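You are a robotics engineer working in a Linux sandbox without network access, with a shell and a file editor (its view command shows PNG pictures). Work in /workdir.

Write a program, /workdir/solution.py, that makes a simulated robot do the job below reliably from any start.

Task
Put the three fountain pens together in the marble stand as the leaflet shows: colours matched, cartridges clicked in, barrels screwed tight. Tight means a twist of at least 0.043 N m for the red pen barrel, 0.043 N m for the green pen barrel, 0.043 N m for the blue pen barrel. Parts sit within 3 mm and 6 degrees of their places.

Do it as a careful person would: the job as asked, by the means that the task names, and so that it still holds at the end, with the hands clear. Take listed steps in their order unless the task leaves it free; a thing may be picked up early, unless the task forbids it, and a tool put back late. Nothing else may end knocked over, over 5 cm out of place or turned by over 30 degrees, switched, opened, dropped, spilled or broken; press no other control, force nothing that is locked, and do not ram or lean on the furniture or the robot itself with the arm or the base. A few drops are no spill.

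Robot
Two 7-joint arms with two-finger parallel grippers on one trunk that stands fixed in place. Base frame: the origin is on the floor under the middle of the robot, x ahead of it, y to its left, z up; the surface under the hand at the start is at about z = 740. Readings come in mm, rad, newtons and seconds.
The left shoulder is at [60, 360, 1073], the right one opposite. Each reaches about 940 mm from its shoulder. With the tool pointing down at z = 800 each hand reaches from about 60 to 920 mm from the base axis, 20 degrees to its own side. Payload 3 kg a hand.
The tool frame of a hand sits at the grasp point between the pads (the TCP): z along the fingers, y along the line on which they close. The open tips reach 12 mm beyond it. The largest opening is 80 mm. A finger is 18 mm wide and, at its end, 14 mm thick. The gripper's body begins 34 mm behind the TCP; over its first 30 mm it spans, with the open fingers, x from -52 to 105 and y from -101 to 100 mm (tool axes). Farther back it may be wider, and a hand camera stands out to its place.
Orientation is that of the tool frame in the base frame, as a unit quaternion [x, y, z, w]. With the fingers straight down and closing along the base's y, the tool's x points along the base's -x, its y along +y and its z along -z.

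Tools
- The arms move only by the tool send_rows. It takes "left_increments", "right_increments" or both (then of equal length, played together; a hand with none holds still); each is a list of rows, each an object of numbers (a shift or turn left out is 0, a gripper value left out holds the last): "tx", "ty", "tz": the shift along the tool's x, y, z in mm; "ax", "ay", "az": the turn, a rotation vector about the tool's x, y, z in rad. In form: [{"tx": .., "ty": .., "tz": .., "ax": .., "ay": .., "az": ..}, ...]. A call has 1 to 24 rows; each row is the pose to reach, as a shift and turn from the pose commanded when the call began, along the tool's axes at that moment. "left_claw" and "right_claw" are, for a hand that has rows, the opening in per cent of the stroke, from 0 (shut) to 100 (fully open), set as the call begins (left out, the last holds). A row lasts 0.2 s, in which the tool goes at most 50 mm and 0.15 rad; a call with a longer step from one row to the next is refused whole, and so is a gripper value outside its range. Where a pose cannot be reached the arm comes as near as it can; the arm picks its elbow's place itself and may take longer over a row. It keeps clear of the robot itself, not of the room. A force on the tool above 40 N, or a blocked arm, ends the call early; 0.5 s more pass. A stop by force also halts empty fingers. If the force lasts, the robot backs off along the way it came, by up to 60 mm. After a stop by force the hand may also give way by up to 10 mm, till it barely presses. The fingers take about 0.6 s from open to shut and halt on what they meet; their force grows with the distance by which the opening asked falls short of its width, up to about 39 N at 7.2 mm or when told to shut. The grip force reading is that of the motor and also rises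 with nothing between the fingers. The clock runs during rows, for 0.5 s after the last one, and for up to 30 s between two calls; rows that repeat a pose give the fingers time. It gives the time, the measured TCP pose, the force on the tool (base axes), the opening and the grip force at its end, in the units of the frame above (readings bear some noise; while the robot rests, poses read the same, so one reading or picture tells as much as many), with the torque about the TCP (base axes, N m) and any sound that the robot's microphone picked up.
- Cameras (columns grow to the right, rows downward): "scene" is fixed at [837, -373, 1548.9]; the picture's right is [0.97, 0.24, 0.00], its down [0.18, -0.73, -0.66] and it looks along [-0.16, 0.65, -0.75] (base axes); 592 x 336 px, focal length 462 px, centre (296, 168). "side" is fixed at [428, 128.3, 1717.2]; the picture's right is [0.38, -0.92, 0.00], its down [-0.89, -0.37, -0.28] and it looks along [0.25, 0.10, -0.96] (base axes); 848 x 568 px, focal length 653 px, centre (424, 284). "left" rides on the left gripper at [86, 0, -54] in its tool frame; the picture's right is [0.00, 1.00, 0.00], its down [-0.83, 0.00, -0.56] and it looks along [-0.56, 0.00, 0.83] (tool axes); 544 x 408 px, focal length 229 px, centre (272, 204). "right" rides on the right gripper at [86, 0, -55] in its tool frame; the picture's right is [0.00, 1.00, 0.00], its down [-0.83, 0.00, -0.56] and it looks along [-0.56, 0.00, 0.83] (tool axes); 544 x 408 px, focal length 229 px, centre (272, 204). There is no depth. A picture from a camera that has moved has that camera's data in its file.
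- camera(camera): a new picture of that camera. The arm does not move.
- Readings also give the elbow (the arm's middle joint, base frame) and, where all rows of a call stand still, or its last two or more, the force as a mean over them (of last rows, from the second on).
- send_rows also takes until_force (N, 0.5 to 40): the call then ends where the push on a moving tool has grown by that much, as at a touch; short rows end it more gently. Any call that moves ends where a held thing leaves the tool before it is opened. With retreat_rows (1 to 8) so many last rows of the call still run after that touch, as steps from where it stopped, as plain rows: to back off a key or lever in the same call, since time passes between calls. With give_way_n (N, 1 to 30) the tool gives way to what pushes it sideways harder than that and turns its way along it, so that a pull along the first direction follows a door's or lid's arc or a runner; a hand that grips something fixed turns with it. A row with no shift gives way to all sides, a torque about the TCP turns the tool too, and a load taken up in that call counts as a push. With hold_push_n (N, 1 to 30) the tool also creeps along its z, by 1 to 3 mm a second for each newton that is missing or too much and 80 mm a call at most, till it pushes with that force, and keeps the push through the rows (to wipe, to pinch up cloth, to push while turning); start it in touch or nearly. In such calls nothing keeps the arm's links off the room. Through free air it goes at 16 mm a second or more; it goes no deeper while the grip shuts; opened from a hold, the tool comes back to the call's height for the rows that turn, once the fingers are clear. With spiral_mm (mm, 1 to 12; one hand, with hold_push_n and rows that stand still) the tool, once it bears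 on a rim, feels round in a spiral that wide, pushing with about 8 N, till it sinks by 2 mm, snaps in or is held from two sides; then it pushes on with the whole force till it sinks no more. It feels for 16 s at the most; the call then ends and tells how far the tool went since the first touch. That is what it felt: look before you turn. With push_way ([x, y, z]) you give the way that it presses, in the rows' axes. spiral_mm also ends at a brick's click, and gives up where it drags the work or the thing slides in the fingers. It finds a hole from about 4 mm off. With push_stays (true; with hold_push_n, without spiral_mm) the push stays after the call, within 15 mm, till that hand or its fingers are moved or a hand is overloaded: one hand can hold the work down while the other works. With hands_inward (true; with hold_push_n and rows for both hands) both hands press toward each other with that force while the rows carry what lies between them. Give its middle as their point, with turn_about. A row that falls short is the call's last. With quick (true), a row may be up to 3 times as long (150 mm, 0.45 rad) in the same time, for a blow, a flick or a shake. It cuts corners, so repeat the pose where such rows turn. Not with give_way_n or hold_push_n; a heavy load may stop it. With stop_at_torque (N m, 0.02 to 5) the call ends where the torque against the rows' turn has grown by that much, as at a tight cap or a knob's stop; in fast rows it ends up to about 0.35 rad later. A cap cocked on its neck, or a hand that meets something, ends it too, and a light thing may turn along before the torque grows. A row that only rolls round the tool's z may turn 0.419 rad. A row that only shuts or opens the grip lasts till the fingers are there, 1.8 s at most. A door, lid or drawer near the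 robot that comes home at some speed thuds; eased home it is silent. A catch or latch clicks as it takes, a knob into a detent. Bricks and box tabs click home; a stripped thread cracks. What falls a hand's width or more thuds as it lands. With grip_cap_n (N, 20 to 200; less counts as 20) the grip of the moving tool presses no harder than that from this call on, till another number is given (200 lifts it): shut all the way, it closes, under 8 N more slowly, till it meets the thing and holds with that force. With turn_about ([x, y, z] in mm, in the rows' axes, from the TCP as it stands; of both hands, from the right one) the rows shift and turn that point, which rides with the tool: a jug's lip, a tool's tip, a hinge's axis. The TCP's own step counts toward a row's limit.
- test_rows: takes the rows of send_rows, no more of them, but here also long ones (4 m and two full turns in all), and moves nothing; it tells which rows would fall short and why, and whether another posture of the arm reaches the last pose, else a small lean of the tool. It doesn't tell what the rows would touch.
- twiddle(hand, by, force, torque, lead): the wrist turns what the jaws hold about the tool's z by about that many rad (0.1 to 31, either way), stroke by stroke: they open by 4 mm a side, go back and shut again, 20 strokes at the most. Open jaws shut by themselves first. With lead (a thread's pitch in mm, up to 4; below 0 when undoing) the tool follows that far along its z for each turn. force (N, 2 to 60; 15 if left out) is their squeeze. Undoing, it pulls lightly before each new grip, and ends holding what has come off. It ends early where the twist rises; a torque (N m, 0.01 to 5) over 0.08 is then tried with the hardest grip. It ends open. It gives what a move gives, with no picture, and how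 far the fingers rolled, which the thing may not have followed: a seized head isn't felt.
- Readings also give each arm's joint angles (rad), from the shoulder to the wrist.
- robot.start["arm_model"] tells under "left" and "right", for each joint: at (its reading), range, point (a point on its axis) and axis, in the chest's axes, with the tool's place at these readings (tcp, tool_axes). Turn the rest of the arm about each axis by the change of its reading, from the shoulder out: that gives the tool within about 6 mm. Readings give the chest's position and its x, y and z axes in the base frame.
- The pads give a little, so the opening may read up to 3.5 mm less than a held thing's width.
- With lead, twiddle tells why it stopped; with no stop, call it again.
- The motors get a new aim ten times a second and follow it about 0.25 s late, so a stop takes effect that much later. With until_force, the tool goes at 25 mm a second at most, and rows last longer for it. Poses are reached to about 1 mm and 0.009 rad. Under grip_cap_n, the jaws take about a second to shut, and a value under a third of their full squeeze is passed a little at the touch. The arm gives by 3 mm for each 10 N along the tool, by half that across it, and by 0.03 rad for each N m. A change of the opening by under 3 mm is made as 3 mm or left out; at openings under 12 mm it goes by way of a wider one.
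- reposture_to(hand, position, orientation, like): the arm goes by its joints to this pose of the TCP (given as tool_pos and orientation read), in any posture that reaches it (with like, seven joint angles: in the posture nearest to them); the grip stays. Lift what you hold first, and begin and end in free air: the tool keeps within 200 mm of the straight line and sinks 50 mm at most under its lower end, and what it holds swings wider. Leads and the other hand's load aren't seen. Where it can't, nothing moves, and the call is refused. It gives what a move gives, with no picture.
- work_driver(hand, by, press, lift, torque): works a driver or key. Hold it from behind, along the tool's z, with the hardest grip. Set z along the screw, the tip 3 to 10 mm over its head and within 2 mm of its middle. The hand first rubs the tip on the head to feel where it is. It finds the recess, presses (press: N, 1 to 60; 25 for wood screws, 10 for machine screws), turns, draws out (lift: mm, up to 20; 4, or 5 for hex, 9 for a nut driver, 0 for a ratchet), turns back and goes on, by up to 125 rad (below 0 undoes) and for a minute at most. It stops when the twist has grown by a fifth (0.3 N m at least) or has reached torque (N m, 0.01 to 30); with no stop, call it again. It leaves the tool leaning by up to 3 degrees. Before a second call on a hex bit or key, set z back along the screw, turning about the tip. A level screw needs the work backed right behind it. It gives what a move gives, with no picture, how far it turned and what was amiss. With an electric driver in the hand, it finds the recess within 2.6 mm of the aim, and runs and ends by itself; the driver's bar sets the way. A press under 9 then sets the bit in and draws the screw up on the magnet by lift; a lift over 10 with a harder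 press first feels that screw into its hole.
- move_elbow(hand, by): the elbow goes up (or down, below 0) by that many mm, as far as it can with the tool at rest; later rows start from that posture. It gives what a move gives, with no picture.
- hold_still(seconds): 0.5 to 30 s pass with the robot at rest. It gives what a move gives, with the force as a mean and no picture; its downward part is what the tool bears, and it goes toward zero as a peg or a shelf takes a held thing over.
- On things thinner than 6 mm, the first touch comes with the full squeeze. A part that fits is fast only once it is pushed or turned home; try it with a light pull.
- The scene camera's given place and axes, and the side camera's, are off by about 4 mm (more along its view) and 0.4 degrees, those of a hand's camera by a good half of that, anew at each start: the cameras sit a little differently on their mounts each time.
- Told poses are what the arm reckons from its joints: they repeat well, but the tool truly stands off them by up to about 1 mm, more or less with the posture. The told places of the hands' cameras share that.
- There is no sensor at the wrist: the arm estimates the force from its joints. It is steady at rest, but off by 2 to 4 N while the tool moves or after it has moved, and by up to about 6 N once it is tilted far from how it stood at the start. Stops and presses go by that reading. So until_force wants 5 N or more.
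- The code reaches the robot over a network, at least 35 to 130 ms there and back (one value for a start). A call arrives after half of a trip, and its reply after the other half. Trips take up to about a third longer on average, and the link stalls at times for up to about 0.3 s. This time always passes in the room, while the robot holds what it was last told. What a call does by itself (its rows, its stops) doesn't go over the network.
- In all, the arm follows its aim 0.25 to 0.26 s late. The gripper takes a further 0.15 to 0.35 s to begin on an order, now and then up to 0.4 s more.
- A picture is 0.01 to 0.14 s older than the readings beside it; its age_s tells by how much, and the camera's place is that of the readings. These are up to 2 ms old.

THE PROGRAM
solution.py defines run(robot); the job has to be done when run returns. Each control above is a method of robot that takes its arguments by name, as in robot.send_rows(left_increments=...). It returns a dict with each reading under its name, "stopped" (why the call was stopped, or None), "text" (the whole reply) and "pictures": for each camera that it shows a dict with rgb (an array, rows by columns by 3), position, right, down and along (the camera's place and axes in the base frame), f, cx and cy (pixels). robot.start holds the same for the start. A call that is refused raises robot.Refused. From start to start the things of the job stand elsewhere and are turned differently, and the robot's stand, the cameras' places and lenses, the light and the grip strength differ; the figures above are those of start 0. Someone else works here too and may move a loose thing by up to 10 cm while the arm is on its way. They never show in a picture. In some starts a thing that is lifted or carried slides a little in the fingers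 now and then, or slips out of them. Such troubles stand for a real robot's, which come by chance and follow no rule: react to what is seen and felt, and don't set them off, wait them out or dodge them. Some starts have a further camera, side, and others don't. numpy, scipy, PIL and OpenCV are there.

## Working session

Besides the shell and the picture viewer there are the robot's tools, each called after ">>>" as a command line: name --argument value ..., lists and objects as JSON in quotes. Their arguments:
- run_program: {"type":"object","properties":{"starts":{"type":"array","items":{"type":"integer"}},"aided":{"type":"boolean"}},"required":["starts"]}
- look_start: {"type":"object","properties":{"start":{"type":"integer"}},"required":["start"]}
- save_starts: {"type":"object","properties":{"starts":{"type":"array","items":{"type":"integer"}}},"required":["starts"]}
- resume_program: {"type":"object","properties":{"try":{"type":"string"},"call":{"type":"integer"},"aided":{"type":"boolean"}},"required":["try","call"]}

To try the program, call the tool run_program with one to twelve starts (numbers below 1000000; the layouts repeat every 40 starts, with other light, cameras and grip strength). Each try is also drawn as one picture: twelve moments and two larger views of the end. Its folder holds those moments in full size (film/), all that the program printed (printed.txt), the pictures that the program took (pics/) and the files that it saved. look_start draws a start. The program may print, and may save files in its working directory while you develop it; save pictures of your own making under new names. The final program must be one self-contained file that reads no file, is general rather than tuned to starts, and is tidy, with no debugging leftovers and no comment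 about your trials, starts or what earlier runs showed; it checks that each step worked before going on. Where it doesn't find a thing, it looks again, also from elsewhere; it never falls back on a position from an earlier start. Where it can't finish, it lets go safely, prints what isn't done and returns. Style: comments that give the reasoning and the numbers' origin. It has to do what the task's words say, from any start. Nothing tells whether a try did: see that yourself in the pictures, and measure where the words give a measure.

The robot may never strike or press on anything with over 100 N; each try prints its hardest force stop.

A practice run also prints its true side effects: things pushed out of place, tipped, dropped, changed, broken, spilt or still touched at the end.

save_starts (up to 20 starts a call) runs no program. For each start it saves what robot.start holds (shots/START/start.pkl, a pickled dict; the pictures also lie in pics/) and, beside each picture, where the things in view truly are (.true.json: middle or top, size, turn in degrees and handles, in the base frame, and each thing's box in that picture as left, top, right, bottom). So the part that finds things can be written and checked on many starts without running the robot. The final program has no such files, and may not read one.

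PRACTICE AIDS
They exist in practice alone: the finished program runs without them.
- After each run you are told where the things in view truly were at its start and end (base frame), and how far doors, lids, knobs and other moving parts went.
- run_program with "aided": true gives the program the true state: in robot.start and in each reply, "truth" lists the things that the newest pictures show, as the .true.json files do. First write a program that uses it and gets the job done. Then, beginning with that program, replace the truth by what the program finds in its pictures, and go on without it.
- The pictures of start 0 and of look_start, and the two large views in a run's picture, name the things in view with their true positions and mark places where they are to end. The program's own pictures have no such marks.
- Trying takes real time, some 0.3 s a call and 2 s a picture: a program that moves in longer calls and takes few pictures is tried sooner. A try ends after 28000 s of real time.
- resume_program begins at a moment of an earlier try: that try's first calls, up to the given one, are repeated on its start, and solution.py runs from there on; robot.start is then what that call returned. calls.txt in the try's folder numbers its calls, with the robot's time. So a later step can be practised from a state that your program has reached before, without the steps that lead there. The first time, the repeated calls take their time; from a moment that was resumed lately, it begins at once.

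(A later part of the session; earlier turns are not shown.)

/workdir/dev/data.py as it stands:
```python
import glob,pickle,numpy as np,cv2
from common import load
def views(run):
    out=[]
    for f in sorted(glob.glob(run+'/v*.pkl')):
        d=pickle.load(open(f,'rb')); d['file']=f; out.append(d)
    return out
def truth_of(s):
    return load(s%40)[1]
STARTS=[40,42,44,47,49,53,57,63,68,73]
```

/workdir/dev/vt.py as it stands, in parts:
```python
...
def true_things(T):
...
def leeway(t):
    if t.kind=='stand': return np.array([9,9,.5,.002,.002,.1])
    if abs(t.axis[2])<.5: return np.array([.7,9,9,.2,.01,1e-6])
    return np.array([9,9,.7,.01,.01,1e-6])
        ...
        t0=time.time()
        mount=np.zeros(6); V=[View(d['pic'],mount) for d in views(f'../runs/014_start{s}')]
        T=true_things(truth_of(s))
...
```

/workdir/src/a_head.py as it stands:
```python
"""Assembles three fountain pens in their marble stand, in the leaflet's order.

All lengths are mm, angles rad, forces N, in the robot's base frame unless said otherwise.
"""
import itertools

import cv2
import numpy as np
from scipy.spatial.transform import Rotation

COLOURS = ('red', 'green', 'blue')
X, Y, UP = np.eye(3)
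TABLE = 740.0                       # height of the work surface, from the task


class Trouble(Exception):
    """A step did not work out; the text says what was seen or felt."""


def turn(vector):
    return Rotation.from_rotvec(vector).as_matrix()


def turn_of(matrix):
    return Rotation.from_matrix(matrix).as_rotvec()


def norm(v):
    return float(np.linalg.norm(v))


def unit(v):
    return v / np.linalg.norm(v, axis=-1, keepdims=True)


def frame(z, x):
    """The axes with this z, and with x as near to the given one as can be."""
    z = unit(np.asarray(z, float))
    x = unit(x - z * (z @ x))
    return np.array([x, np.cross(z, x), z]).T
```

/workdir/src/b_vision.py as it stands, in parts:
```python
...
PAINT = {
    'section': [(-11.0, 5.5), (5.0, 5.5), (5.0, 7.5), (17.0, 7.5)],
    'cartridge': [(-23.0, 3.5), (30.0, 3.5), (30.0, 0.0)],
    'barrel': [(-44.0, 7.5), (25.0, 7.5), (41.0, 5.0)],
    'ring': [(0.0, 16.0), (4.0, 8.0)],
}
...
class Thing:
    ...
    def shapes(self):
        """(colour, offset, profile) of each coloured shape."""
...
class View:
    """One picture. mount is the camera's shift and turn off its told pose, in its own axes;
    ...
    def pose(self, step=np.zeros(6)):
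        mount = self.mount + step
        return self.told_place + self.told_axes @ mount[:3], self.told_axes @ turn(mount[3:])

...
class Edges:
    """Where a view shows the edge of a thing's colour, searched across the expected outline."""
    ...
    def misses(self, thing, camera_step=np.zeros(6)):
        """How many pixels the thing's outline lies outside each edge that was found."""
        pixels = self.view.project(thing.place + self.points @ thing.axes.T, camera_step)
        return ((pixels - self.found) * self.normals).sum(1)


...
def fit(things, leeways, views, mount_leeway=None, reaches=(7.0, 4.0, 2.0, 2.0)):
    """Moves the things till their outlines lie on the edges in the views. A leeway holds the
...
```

View /workdir/dev/m.png

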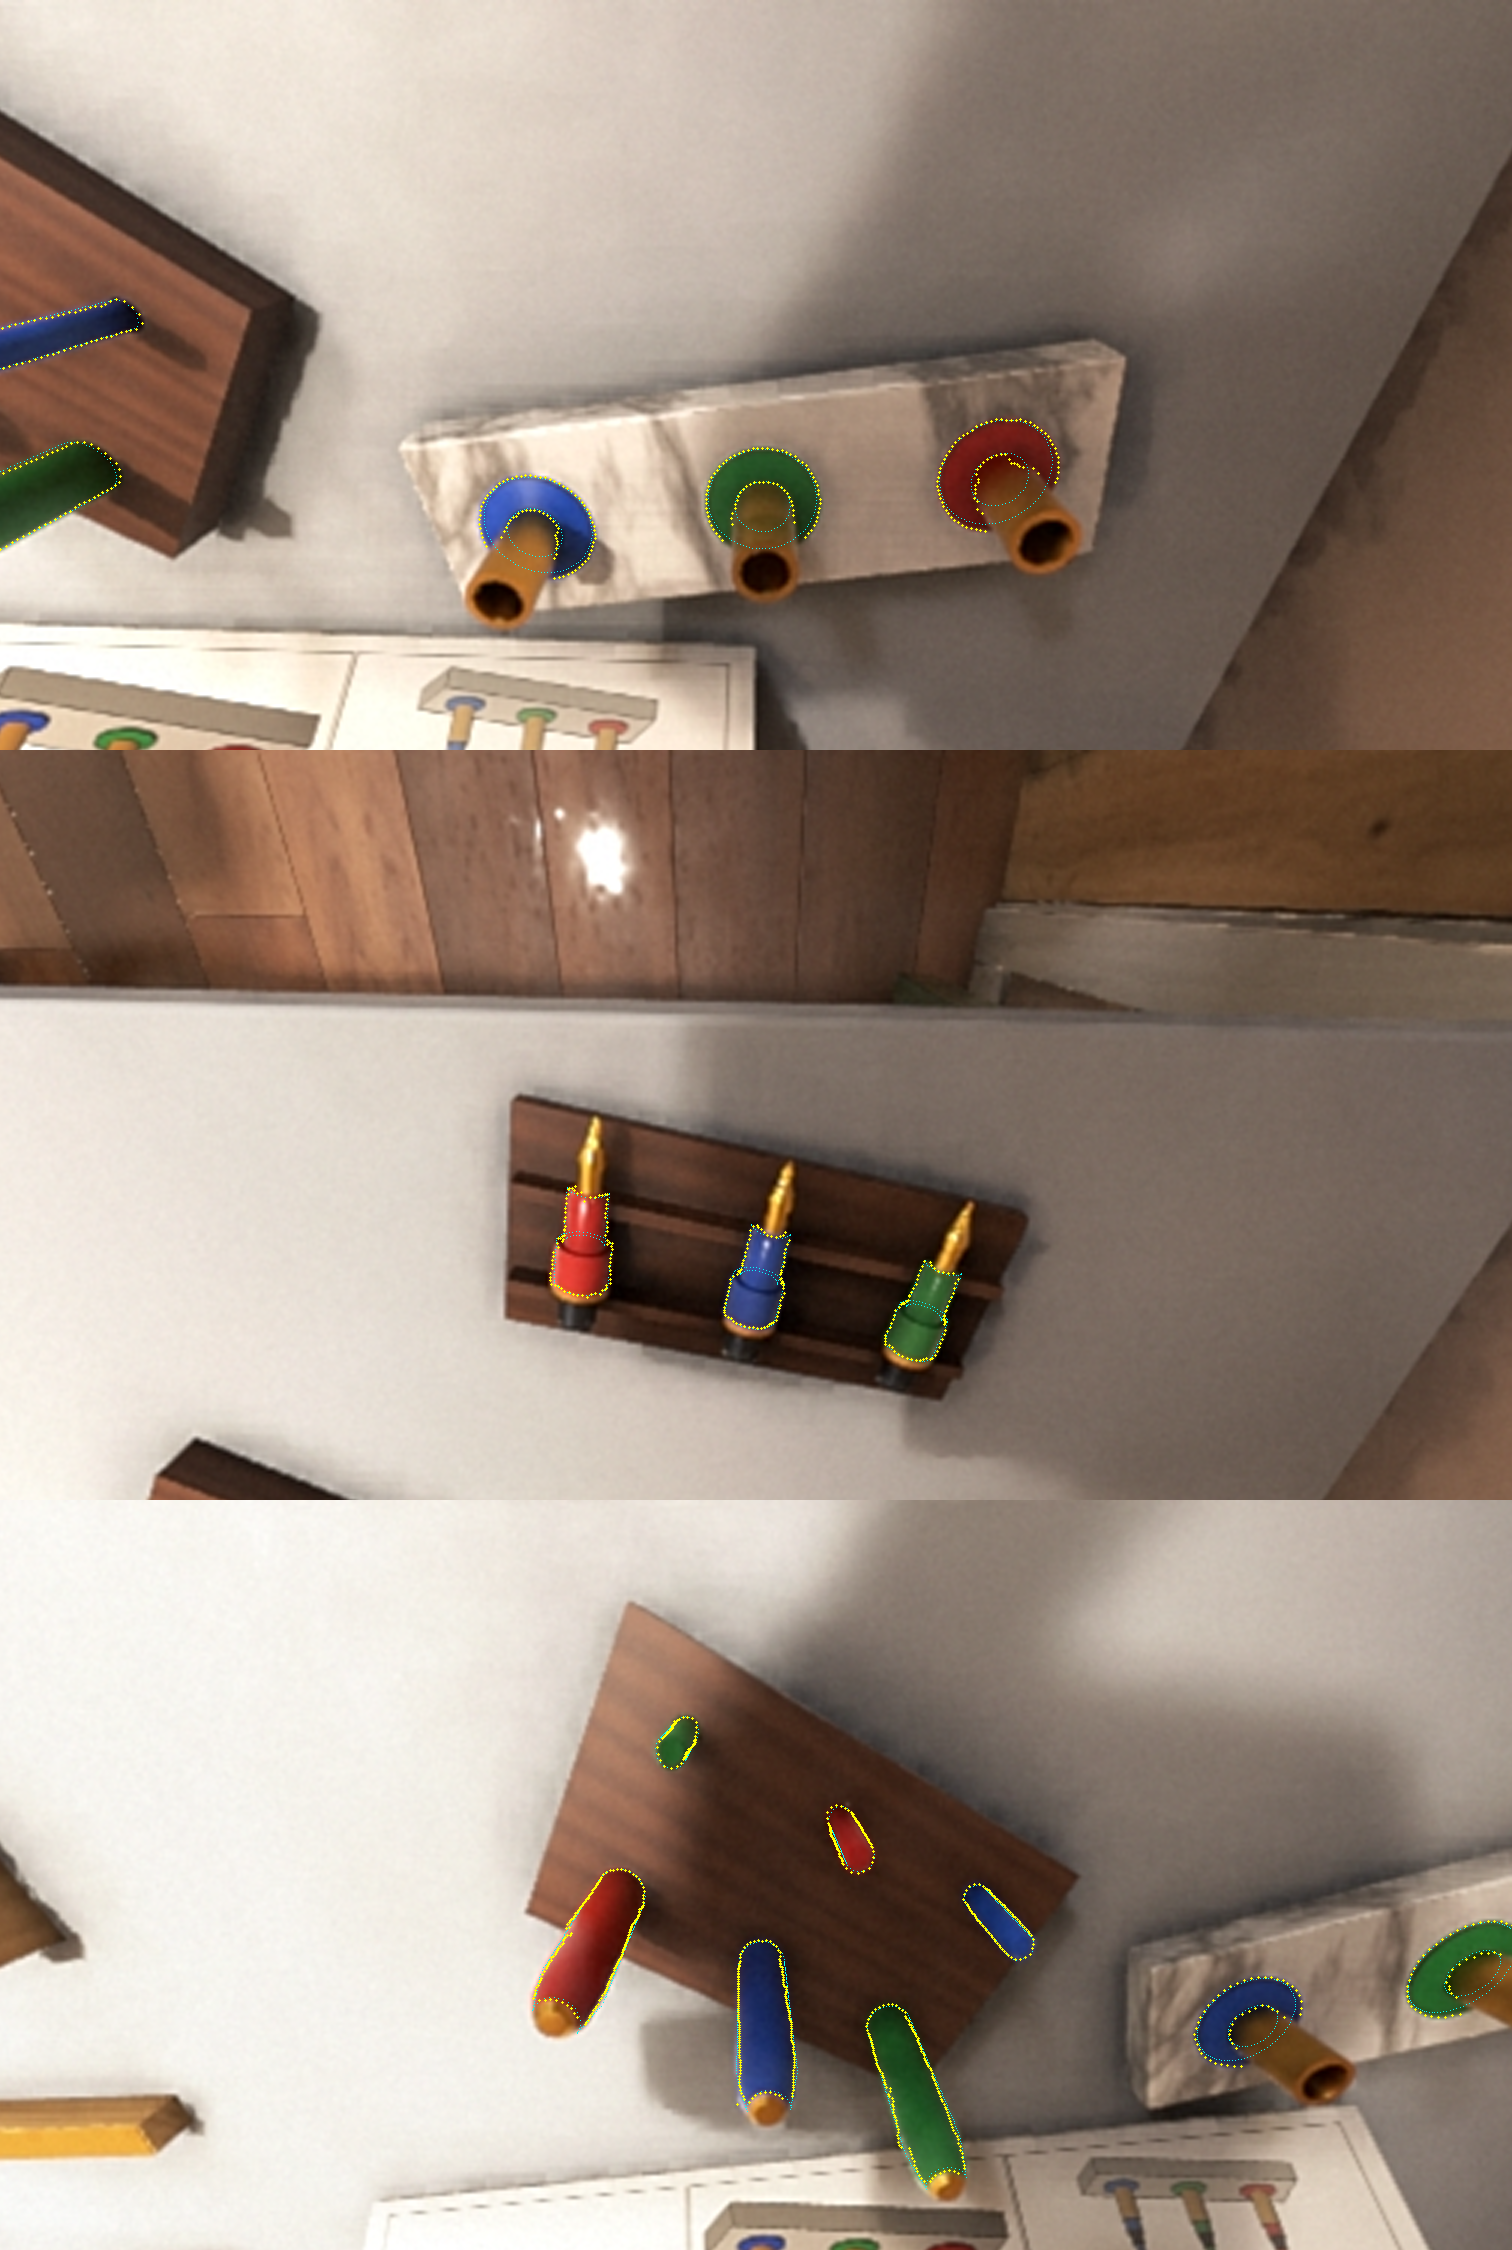

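```bash
cd /workdir/dev; cat > shape.py <<'EOF'
from vt import *
import collections
PAINT['ring']=[(0,16.),(1.0,16.),(8,0.)]
exec(sys.argv[1] if len(sys.argv)>1 else '')
acc=collections.defaultdict(list); Z=collections.defaultdict(list); M=[]
for s in STARTS:
    mount=np.zeros(6); V=[View(d['pic'],mount) for d in views(f'../runs/014_start{s}')]
    T=true_things(truth_of(s))
    L=[leeway(t) for t in T]
    for l,t in zip(L,T): l[0 if t.kind=='section' else 2]=2
    F=fit(T,L,V,np.array([2.5]*3+[.005]*3))
    dz=(V[2].told_axes@mount[:3])[2]
    M.append(np.r_[mount,dz])
    for f,t in zip(F,T):
        Z[f.kind].append(np.r_[f.place[2]-t.place[2]-dz,(f.place-t.place-np.mean([a.place-b.place for a,b in zip(F,T)],0))@t.axis])
        for v in V[3:]:
            d=norm(v.pose()[0]-f.place)
            if d>260: continue
            e=Edges(f,v,3.0); m=e.misses(f)*d/v.focal*0.9
            for p,x in zip(e.points,m):
                if f.kind=='stand':
                    k=round(p[0]/68); q=p-[68*k,0,0]
                    acc[f.kind,round(p[2],1),'all'].append(x)
                    if k and abs(q[0])>12: acc[f.kind,0,'outer' if q[0]*k>0 else 'inner'].append(x)
                else:
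                    vs=[a for a,b in f.shapes()[0][2]]
                    if min(abs(p[2]-a) for a in vs)<1e-6: acc[f.kind,round(p[2],1),'arc'].append(x)
                    else: acc[f.kind,np.floor(p[2]/5)*5+2.5,'flank'].append(x)
for k in sorted(acc): print(k,len(acc[k]),'%.2f'%-np.median(acc[k]),'iqr %.2f'%np.subtract(*np.percentile(acc[k],[75,25])))
for k in Z: print(k,'z true(if mount unbiased)-model, along',np.mean(Z[k],0).round(2),np.std(Z[k],0).round(2))
print(np.mean(M,0).round(4),np.std(M,0).round(4))
EOF
python3 shape.py | sed 's/np.float64//'
```

```text
('barrel', (-44.0), 'arc') 1492 0.17 iqr 0.65
('barrel', (-42.5), 'flank') 532 -0.20 iqr 0.56
('barrel', (-37.5), 'flank') 663 -0.18 iqr 0.48
('barrel', (-32.5), 'flank') 660 -0.16 iqr 0.48
('barrel', (-27.5), 'flank') 647 -0.10 iqr 0.47
('barrel', (-22.5), 'flank') 640 -0.09 iqr 0.57
('barrel', (-17.5), 'flank') 666 -0.09 iqr 0.60
('barrel', (-12.5), 'flank') 672 -0.13 iqr 0.68
('barrel', (-7.5), 'flank') 630 -0.16 iqr 0.69
('barrel', (-2.5), 'flank') 644 -0.19 iqr 0.72
('barrel', (2.5), 'flank') 643 -0.26 iqr 0.76
('barrel', (7.5), 'flank') 621 -0.24 iqr 0.75
('barrel', (12.5), 'flank') 643 -0.30 iqr 0.76
('barrel', (17.5), 'flank') 635 -0.34 iqr 0.73
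('barrel', (22.5), 'flank') 625 -0.53 iqr 0.77
('barrel', (25.0), 'arc') 253 -0.59 iqr 0.67
('barrel', (27.5), 'flank') 561 -0.32 iqr 0.65
('barrel', (32.5), 'flank') 527 0.13 iqr 0.63
('barrel', (37.5), 'flank') 278 0.12 iqr 0.66
('barrel', (41.0), 'arc') 693 0.53 iqr 0.65
('barrel', (42.5), 'flank') 5 0.24 iqr 1.69
('cartridge', (-14.0), 'arc') 540 0.04 iqr 0.44
('cartridge', (-12.5), 'flank') 405 0.01 iqr 0.42
('cartridge', (-7.5), 'flank') 510 -0.01 iqr 0.47
('cartridge', (-2.5), 'flank') 462 0.06 iqr 0.45
('cartridge', (2.5), 'flank') 506 0.13 iqr 0.48
('cartridge', (7.5), 'flank') 482 0.17 iqr 0.46
('cartridge', (12.5), 'flank') 484 0.17 iqr 0.46
('cartridge', (17.5), 'flank') 493 0.21 iqr 0.45
('cartridge', (22.5), 'flank') 474 0.22 iqr 0.43
('cartridge', (27.5), 'flank') 495 0.19 iqr 0.54
('cartridge', (30.0), 'arc') 529 0.04 iqr 0.51
('section', (-12.5), 'flank') 56 -0.52 iqr 0.53
('section', (-11.0), 'arc') 383 0.29 iqr 0.96
('section', (-7.5), 'flank') 221 -0.28 iqr 0.45
('section', (-2.5), 'flank') 300 -0.03 iqr 0.31
('section', (2.5), 'flank') 291 0.35 iqr 1.07
('section', (5.0), 'arc') 403 0.15 iqr 1.16
('section', (7.5), 'flank') 298 0.26 iqr 0.44
('section', (12.5), 'flank') 276 0.27 iqr 0.41
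('section', (17.0), 'arc') 703 -0.05 iqr 0.45
('section', (17.5), 'flank') 123 0.32 iqr 0.43
('stand', (0.0), 'all') 1019 0.28 iqr 0.42
('stand', 0, 'inner') 351 0.51 iqr 0.82
('stand', 0, 'outer') 250 0.63 iqr 0.73
('stand', (0.2), 'all') 64 0.53 iqr 0.56
('stand', (0.8), 'all') 64 0.54 iqr 0.56
('stand', (1.0), 'all') 770 1.00 iqr 0.69
stand z true(if mount unbiased)-model, along [4.51 2.87] [1.8  0.24]
section z true(if mount unbiased)-model, along [ 0.75 -0.2 ] [1.89 0.35]
cartridge z true(if mount unbiased)-model, along [ 0.27 -1.37] [1.81 0.45]
barrel z true(if mount unbiased)-model, along [2.95 1.31] [2.04 0.74]
[-3.6680e-01  4.5130e-01  2.1893e+00  1.4000e-03  1.4000e-03 -3.0000e-04
 -1.5562e+00] [1.8469 1.4129 1.9324 0.0022 0.0022 0.0036 1.7151]
```

```bash
cd /workdir; ls -la . src dev runs | head -100; cat src/a_head.py src/b_vision.py
```

```text
.:
total 40
drwxr-xr-x  8 agent agent 4096 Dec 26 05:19 .
drwxr-xr-x 22 root  root  4096 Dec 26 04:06 ..
drwxr-xr-x  2 agent agent 4096 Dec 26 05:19 dev
drwxr-xr-x  2 agent agent 4096 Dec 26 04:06 pics
drwxr-xr-x 24 agent agent 4096 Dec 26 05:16 runs
drwxr-xr-x 42 agent agent 4096 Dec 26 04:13 shots
-rw-r--r--  1 agent agent 5776 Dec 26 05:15 solution.py
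drwxr-xr-x  2 agent agent 4096 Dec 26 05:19 src
drwxr-xr-x  3 agent agent 4096 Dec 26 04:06 start0

dev:
total 12472
drwxr-xr-x 2 agent agent    4096 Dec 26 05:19 .
drwxr-xr-x 8 agent agent    4096 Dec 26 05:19 ..
-rw-r--r-- 1 agent agent 2092553 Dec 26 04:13 a.png
-rw-r--r-- 1 agent agent   16982 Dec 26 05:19 cal.pkl
-rw-r--r-- 1 agent agent    1662 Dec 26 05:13 col.py
-rw-r--r-- 1 agent agent     279 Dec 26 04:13 common.py
-rw-r--r-- 1 agent agent     293 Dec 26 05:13 data.py
-rw-r--r-- 1 agent agent    1924 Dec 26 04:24 kin.py
-rw-r--r-- 1 agent agent     952 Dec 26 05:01 lay.py
-rw-r--r-- 1 agent agent     691 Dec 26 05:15 lay2.py
-rw-r--r-- 1 agent agent    3470 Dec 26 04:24 lib0.py
-rw-r--r-- 1 agent agent 2850706 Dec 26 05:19 m.png
-rw-r--r-- 1 agent agent 4068430 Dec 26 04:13 m0.png
-rw-r--r-- 1 agent agent 3675026 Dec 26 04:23 m1.png
-rw-r--r-- 1 agent agent    1035 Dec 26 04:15 mont.py
-rw-r--r-- 1 agent agent    1084 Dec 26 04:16 ortho.py
-rw-r--r-- 1 agent agent    1673 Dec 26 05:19 shape.py
-rw-r--r-- 1 agent agent     268 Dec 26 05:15 t.py
-rw-r--r-- 1 agent agent    2158 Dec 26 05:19 vt.py

runs:
total 96
drwxr-xr-x 24 agent agent 4096 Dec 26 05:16 .
drwxr-xr-x  8 agent agent 4096 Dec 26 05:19 ..
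drwxr-xr-x  4 agent agent 4096 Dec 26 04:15 003_start1
drwxr-xr-x  4 agent agent 4096 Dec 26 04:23 004_start1
drwxr-xr-x  4 agent agent 4096 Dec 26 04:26 005_start1
drwxr-xr-x  4 agent agent 4096 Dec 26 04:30 006_start1
drwxr-xr-x  4 agent agent 4096 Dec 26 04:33 007_start1
drwxr-xr-x  4 agent agent 4096 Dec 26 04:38 008_start1
drwxr-xr-x  4 agent agent 4096 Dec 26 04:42 009_start1
drwxr-xr-x  4 agent agent 4096 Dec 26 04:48 010_start1
drwxr-xr-x  4 agent agent 4096 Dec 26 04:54 011_start1
drwxr-xr-x  4 agent agent 4096 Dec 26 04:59 012_start1
drwxr-xr-x  4 agent agent 4096 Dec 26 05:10 013_start1
drwxr-xr-x  4 agent agent 4096 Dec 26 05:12 014_start40
drwxr-xr-x  4 agent agent 4096 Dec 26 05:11 014_start42
drwxr-xr-x  4 agent agent 4096 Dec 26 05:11 014_start44
drwxr-xr-x  4 agent agent 4096 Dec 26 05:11 014_start47
drwxr-xr-x  4 agent agent 4096 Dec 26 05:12 014_start49
drwxr-xr-x  4 agent agent 4096 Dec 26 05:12 014_start53
drwxr-xr-x  4 agent agent 4096 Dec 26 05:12 014_start57
drwxr-xr-x  4 agent agent 4096 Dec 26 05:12 014_start63
drwxr-xr-x  4 agent agent 4096 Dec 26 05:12 014_start68
drwxr-xr-x  4 agent agent 4096 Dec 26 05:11 014_start73
drwxr-xr-x  4 agent agent 4096 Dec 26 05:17 015_start13

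src:
total 28
drwxr-xr-x 2 agent agent  4096 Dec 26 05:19 .
drwxr-xr-x 8 agent agent  4096 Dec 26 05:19 ..
-rw-r--r-- 1 agent agent   986 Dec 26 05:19 a_head.py
-rw-r--r-- 1 agent agent 14894 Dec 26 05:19 b_vision.py
"""Assembles three fountain pens in their marble stand, in the leaflet's order.

All lengths are mm, angles rad, forces N, in the robot's base frame unless said otherwise.
"""
import itertools

import cv2
import numpy as np
from scipy.spatial.transform import Rotation

COLOURS = ('red', 'green', 'blue')
X, Y, UP = np.eye(3)
TABLE = 740.0                       # height of the work surface, from the task


class Trouble(Exception):
    """A step did not work out; the text says what was seen or felt."""


def turn(vector):
    return Rotation.from_rotvec(vector).as_matrix()


def turn_of(matrix):
    return Rotation.from_matrix(matrix).as_rotvec()


def norm(v):
    return float(np.linalg.norm(v))


def unit(v):
    return v / np.linalg.norm(v, axis=-1, keepdims=True)


def frame(z, x):
    """The axes with this z, and with x as near to the given one as can be."""
    z = unit(np.asarray(z, float))
    x = unit(x - z * (z @ x))
    return np.array([x, np.cross(z, x), z]).T


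# ---------------------------------------------------------------------------------------------
# The kit. Every part is round, so it is given by its radius along its axis. The axis runs from
# the nib's end to the barrel's, and 0 is the part's middle.

# The coloured stretch of each part, as (place on the axis, radius). Only this is looked for:
# gold, black and white change too much with the light and with what lies behind them.
PAINT = {
    'section': [(-11.0, 5.5), (5.0, 5.5), (5.0, 7.5), (17.0, 7.5)],
    'cartridge': [(-23.0, 3.5), (30.0, 3.5), (30.0, 0.0)],
    'barrel': [(-44.0, 7.5), (25.0, 7.5), (41.0, 5.0)],
    'ring': [(0.0, 16.0), (4.0, 8.0)],
}
HALF_LENGTH = {'section': 31.0, 'cartridge': 30.0, 'barrel': 44.0}
RADIUS = {'section': 7.5, 'cartridge': 3.5, 'barrel': 7.5}
SOCKET_PITCH = 68.0                 # red, green and blue socket follow the stand's x
RING_HEIGHT = TABLE + 18.0          # the coloured rings lie on the marble


class Thing:
    """A part or the stand: its middle, its axes (z is its own axis) and its coloured shapes."""

    def __init__(self, kind, colour, place, axes, sunk=0.0):
        self.kind, self.colour = kind, colour
        self.place, self.axes = np.array(place, float), np.array(axes, float)
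        self.sunk = sunk            # so much of its lower end is hidden in a hole

    def __str__(self):
        return f'{self.colour} {self.kind}' if self.colour else self.kind

    def copy(self):
        return Thing(self.kind, self.colour, self.place, self.axes, self.sunk)

    def moved(self, step):
        """A copy that is shifted by step[:3] and turned by step[3:], along its own axes."""
        return Thing(self.kind, self.colour, self.place + self.axes @ step[:3],
                     self.axes @ turn(step[3:]), self.sunk)

    @property
    def axis(self):
        return self.axes[:, 2]

    def at(self, along):
        return self.place + along * self.axis

    def shapes(self):
        """(colour, offset, profile) of each coloured shape."""
        if self.kind == 'stand':
            return [(c, X * SOCKET_PITCH * (i - 1), PAINT['ring']) for i, c in enumerate(COLOURS)]
        low = self.sunk - HALF_LENGTH[self.kind]
        profile = PAINT[self.kind]
        first = max(i for i, (s, _) in enumerate(profile) if i == 0 or s <= low)
        start = (max(low, profile[first][0]), profile[first][1])
        return [(self.colour, np.zeros(3), [start] + profile[first + 1:])]


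# ---------------------------------------------------------------------------------------------
# Seeing

def sample(image, pixels):
    """The image's values at these points (pixel i has its middle at i + 0.5), 0 outside it."""
    flat = (pixels.reshape(-1, 2) - 0.5).astype(np.float32)
    rows = -(-len(flat) // 1024)    # cv2.remap takes maps of under 32768 a side
    grid = np.resize(flat, (rows, 1024, 2))
    values = cv2.remap(image, grid, None, cv2.INTER_LINEAR)
    return values.reshape(rows * 1024, -1)[:len(flat)].reshape(pixels.shape[:-1] + image.shape[2:])


class View:
    """One picture. mount is the camera's shift and turn off its told pose, in its own axes;
    it is shared by all pictures of that camera, so a calibration corrects earlier ones too."""

    def __init__(self, picture, mount):
        self.mount = mount
        self.told_place = np.array(picture['position'], float)
        self.told_axes = np.array([picture[k] for k in ('right', 'down', 'along')], float).T
        self.focal = picture['f']
        self.centre = np.array([picture['cx'], picture['cy']])
        self.rgb = np.asarray(picture['rgb'], np.float32)
        # Ratios of the channels don't depend on brightness. Table, wood, marble and brass all
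        # lie near ln(R/G) + ln(B/G) = 0 with R >= G >= B; each tint runs from 0 at that band's
        # edge to 1 at the paint's own ratio. Adding 8 grey levels quiets the grain in the dark.
        log = np.log(cv2.GaussianBlur(self.rgb, (0, 0), 0.6) + 8.0)
        r, b = log[..., 0] - log[..., 1], log[..., 2] - log[..., 1]
        self.tint = {'red': np.clip((np.minimum(r + b, r) - 0.22) / 0.4, 0, 1),
                     'green': np.clip(np.minimum(-r, -b) / 0.35, 0, 1),
                     'blue': np.clip((np.minimum(b, b - r) - 0.02) / 0.3, 0, 1)}

    def pose(self, step=np.zeros(6)):
        mount = self.mount + step
        return self.told_place + self.told_axes @ mount[:3], self.told_axes @ turn(mount[3:])

    def project(self, points, step=np.zeros(6)):
        place, axes = self.pose(step)
        local = (points - place) @ axes
        return self.centre + self.focal * local[..., :2] / np.maximum(local[..., 2:], 1e-3)

    def shows(self, pixels, margin=3.0):
        return np.all((pixels > margin) & (pixels < 2 * self.centre - margin), axis=-1)


def outline(profile, eye, spacing):
    """Points on the edge of a round coloured shape seen from eye, both in the shape's axes,
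    and beside each point one that lies a little inside the colour."""
    across = max(np.hypot(eye[0], eye[1]), 1e-6)
    bearing = np.arctan2(eye[1], eye[0])

    def point(s, r, phi):
        return np.stack(np.broadcast_arrays(r * np.cos(bearing + phi), r * np.sin(bearing + phi), s), -1)

    # Each band of the surface faces the eye within an angle +-seen around the eye's bearing.
    bands = list(zip(profile, profile[1:]))
    seen = [np.arccos(np.clip((r0 * (s1 - s0) + (r1 - r0) * (eye[2] - s0))
                              / max(across * (s1 - s0), 1e-9), -1, 1))
            for (s0, r0), (s1, r1) in bands]
    edge, along, inside = [], [], []
    for i, ((s0, r0), (s1, r1)) in enumerate(bands):
        if 0 < seen[i] < np.pi:     # the band's two flanks
            count = max(2, int((s1 - s0) / spacing))
            t = (np.arange(count) + 0.5) / count
            for phi in (seen[i], -seen[i]):
                s, r = s0 + t * (s1 - s0), r0 + t * (r1 - r0)
                edge.append(point(s, r, phi))
                along.append(point(s + 0.01 * (s1 - s0), r + 0.01 * (r1 - r0), phi))
                inside.append(point(s, r, 0.7 * phi))
    for i, (s, r) in enumerate(profile):    # the arcs where a band in sight meets one that isn't
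        below, above = ([0.0] + seen)[i], (seen + [0.0])[i]
        low, high = sorted((below, above))
        count = int(r * (high - low) / spacing + 0.5)
        if count:
            s_in, r_in = profile[i - 1 if below > above else i + 1]
            for side in (1, -1):
                phi = side * (low + (high - low) * (np.arange(count) + 0.5) / count)
                edge.append(point(s, r, phi))
                along.append(point(s, r, phi + 0.02))
                inside.append(point(s + 0.05 * (s_in - s), r + 0.05 * (r_in - r), phi))
    if not edge:
        return np.zeros((3, 0, 3))
    return np.array([np.concatenate(part) for part in (edge, along, inside)])


class Edges:
    """Where a view shows the edge of a thing's colour, searched across the expected outline."""

    def __init__(self, thing, view, reach):
        self.view = view
        eye = (view.pose()[0] - thing.place) @ thing.axes
        spacing = max(1.0, 1.5 * norm(eye) / view.focal)
        offsets = np.arange(-reach - 2.0, reach + 2.1, 0.5)
        points, normals, found, self.expected = [], [], [], 0
        for colour, offset, profile in thing.shapes():
            local = outline(profile, eye - offset, spacing) + offset
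            edge, along, inside = view.project(thing.place + local @ thing.axes.T)
            keep = view.shows(edge) & (np.abs(along - edge).sum(1) > 1e-6)
            if not keep.any():
                continue
            self.expected += keep.sum()
            edge, tangent = edge[keep], unit((along - edge)[keep])
            normal = tangent[:, ::-1] * [1, -1]
            normal *= np.where(((edge - inside[keep]) * normal).sum(1) < 0, -1, 1)[:, None]
            # The colour ends where the tint drops most, the nearer place winning a tie.
            tint = sample(view.tint[colour], edge[:, None] + offsets[:, None] * normal[:, None])
            drop = tint[:, :-8] - tint[:, 8:]
            steep = tint[:, 3:-5] - tint[:, 5:-3]
            best = np.argmax(drop + steep - 0.3 * np.abs(offsets[4:-4]) / reach, axis=1)
            good = drop[np.arange(len(best)), best] > 0.3
            rough = edge + offsets[4:-4][best, None] * normal
            # The tint's edge shifts with the background's brightness. The half-way mix of the
            # two sides' colours doesn't, and the sum of the mix across the edge gives its place.
            cut = sample(view.rgb, rough[:, None] + np.linspace(-2.5, 2.5, 11)[:, None] * normal[:, None])
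            inner, outer = cut[:, :2].mean(1), cut[:, -2:].mean(1)
            contrast = inner - outer
            mix = ((cut - outer[:, None]) * contrast[:, None]).sum(2) / ((contrast ** 2).sum(1)[:, None] + 1)
            shift = 0.5 * np.clip(mix[:, 2:-2], 0, 1).sum(1) - 1.75
            points.append(local[0][keep][good])
            normals.append(normal[good])
            found.append((rough + shift[:, None] * normal)[good])
        self.points, self.normals, self.found = (
            np.concatenate(a) if a else np.zeros((0, n))
            for a, n in ((points, 3), (normals, 2), (found, 2)))

    def misses(self, thing, camera_step=np.zeros(6)):
        """How many pixels the thing's outline lies outside each edge that was found."""
        pixels = self.view.project(thing.place + self.points @ thing.axes.T, camera_step)
        return ((pixels - self.found) * self.normals).sum(1)


def agreement(thing, views):
    """The share of the thing's outline that the views show within a pixel of where it should be."""
    edges = [Edges(thing, view, 2.0) for view in views]
    hits = sum((np.abs(e.misses(thing)) < 1.0).sum() for e in edges)
    return hits / max(sum(e.expected for e in edges), 20)


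def fit(things, leeways, views, mount_leeway=None, reaches=(7.0, 4.0, 2.0, 2.0)):
    """Moves the things till their outlines lie on the edges in the views. A leeway holds the
    likely error of each of the six numbers of Thing.moved. With mount_leeway, the mount of the
    views' camera is fitted along with them."""
    leeway = np.concatenate(list(leeways) + [np.full(6, 1e-9) if mount_leeway is None else mount_leeway])
    steps = np.zeros((len(things) + 1, 6))
    probe = np.diag([0.05] * 3 + [5e-4] * 3)
    for reach in reaches:
        edges = [(i, Edges(thing.moved(steps[i]), view, reach))
                 for i, thing in enumerate(things) for view in views]
        for _ in range(3):
            matrix = np.diag(leeway ** -2.0)
            pull = matrix @ steps.ravel()
            for i, edge in edges:
                if not len(edge.points):
                    continue
                now = things[i].moved(steps[i])
                miss = edge.misses(now)
                slope = np.zeros((len(miss), len(things) + 1, 6))
                for k, nudge in enumerate(probe):
                    slope[:, i, k] = (edge.misses(things[i].moved(steps[i] + nudge)) - miss) / nudge[k]
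                    if mount_leeway is not None:
                        slope[:, -1, k] = (edge.misses(now, nudge) - miss) / nudge[k]
                slope = slope.reshape(len(miss), -1)
                # Cauchy weights shed hidden and wrong edges. Neighbouring edge points err alike,
                # so each counts as if it were off by 1.5 pixels.
                weight = 1 / (1 + (miss / (0.3 * reach)) ** 2) / 1.5 ** 2
                matrix += slope.T @ (weight[:, None] * slope)
                pull += slope.T @ (weight * miss)
            change = -np.linalg.solve(matrix, pull).reshape(-1, 6)
            steps += change
            if mount_leeway is not None:
                views[0].mount += change[-1]
    return [thing.moved(step) for thing, step in zip(things, steps)]


def likeness(thing, places, views):
    """For each of the places: how much more the thing's colour shows inside its outline than
    beside it if it stood there, in the worse of the two views that show it best."""
    scores = []
    for view in views:
        inner, outer = [], []
        for colour, offset, profile in thing.shapes():
            middles = places + thing.axes @ offset
            (s0, r0), (s1, _) = profile[0], profile[-1]
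            if thing.kind == 'stand':
                around = np.array([turn(UP * a)[:, 0] for a in np.arange(8) * np.pi / 4])
                inside, beside = (middles[:, None] + r * around for r in (r0 - 3.0, r0 + 5.0))
            else:
                inside = middles[:, None] + np.linspace(s0 + 2, s1 - 2, 6)[:, None] * thing.axis
                aside = unit(np.cross(thing.axis, inside - view.pose()[0]) + 1e-9)
                aside *= RADIUS[thing.kind] + 3.0
                ends = middles[:, None] + np.array([s0 - 9.0, s1 + 9.0])[:, None] * thing.axis
                beside = np.concatenate([inside + aside, inside - aside, ends, ends], axis=1)
            inner.append(sample(view.tint[colour], view.project(inside)).mean(1))
            outer.append(sample(view.tint[colour], view.project(beside)).mean(1))
        scores.append(np.mean(inner, 0) - np.mean(outer, 0) - np.std(inner, 0))
    return np.sort(scores, axis=0)[-min(2, len(views))]


def search(poses, views, middle, span, count=4):
    """The likeliest few places, within span of middle, for a thing in one of these poses.
    Each pose is a Thing at the right height. Drawings on the leaflet fall away where there
    are two views, as they don't lie at that height in both."""
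    steps = np.arange(-span, span, 2.5)
    grid = np.stack(np.meshgrid(steps + middle[0], steps + middle[1], [0.0]), -1).reshape(-1, 3)
    colour, _, profile = poses[0].shapes()[len(poses[0].shapes()) // 2]
    near = [cv2.dilate(view.tint[colour], np.ones((15, 15) if poses[0].kind == 'stand' else (3, 3)))
            for view in views]
    core = (profile[0][0] + profile[-1][0]) / 2
    found, spots = [], {}
    for pose in poses:
        height = round(pose.at(core)[2], 1)
        if height not in spots:     # only where the middle of its colour falls on that colour
            hits = sum(sample(image, view.project(grid + height * UP)) > 0.5
                       for image, view in zip(near, views))
            spots[height] = grid[hits >= min(2, len(views))] + height * UP
        if len(spots[height]):
            places = spots[height] - core * pose.axis
            score = likeness(pose, places, views)
            found += [(score[i], pose, places[i]) for i in np.argsort(-score)[:40] if score[i] > 0.2]
    best = []
    for score, pose, place in sorted(found, key=lambda item: -item[0]):
        if len(best) < count and all(norm(place - b.place) > 8 or pose.axis @ b.axis < 0 for b in best):
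            best.append(Thing(pose.kind, pose.colour, place, pose.axes, pose.sunk))
    return best
```

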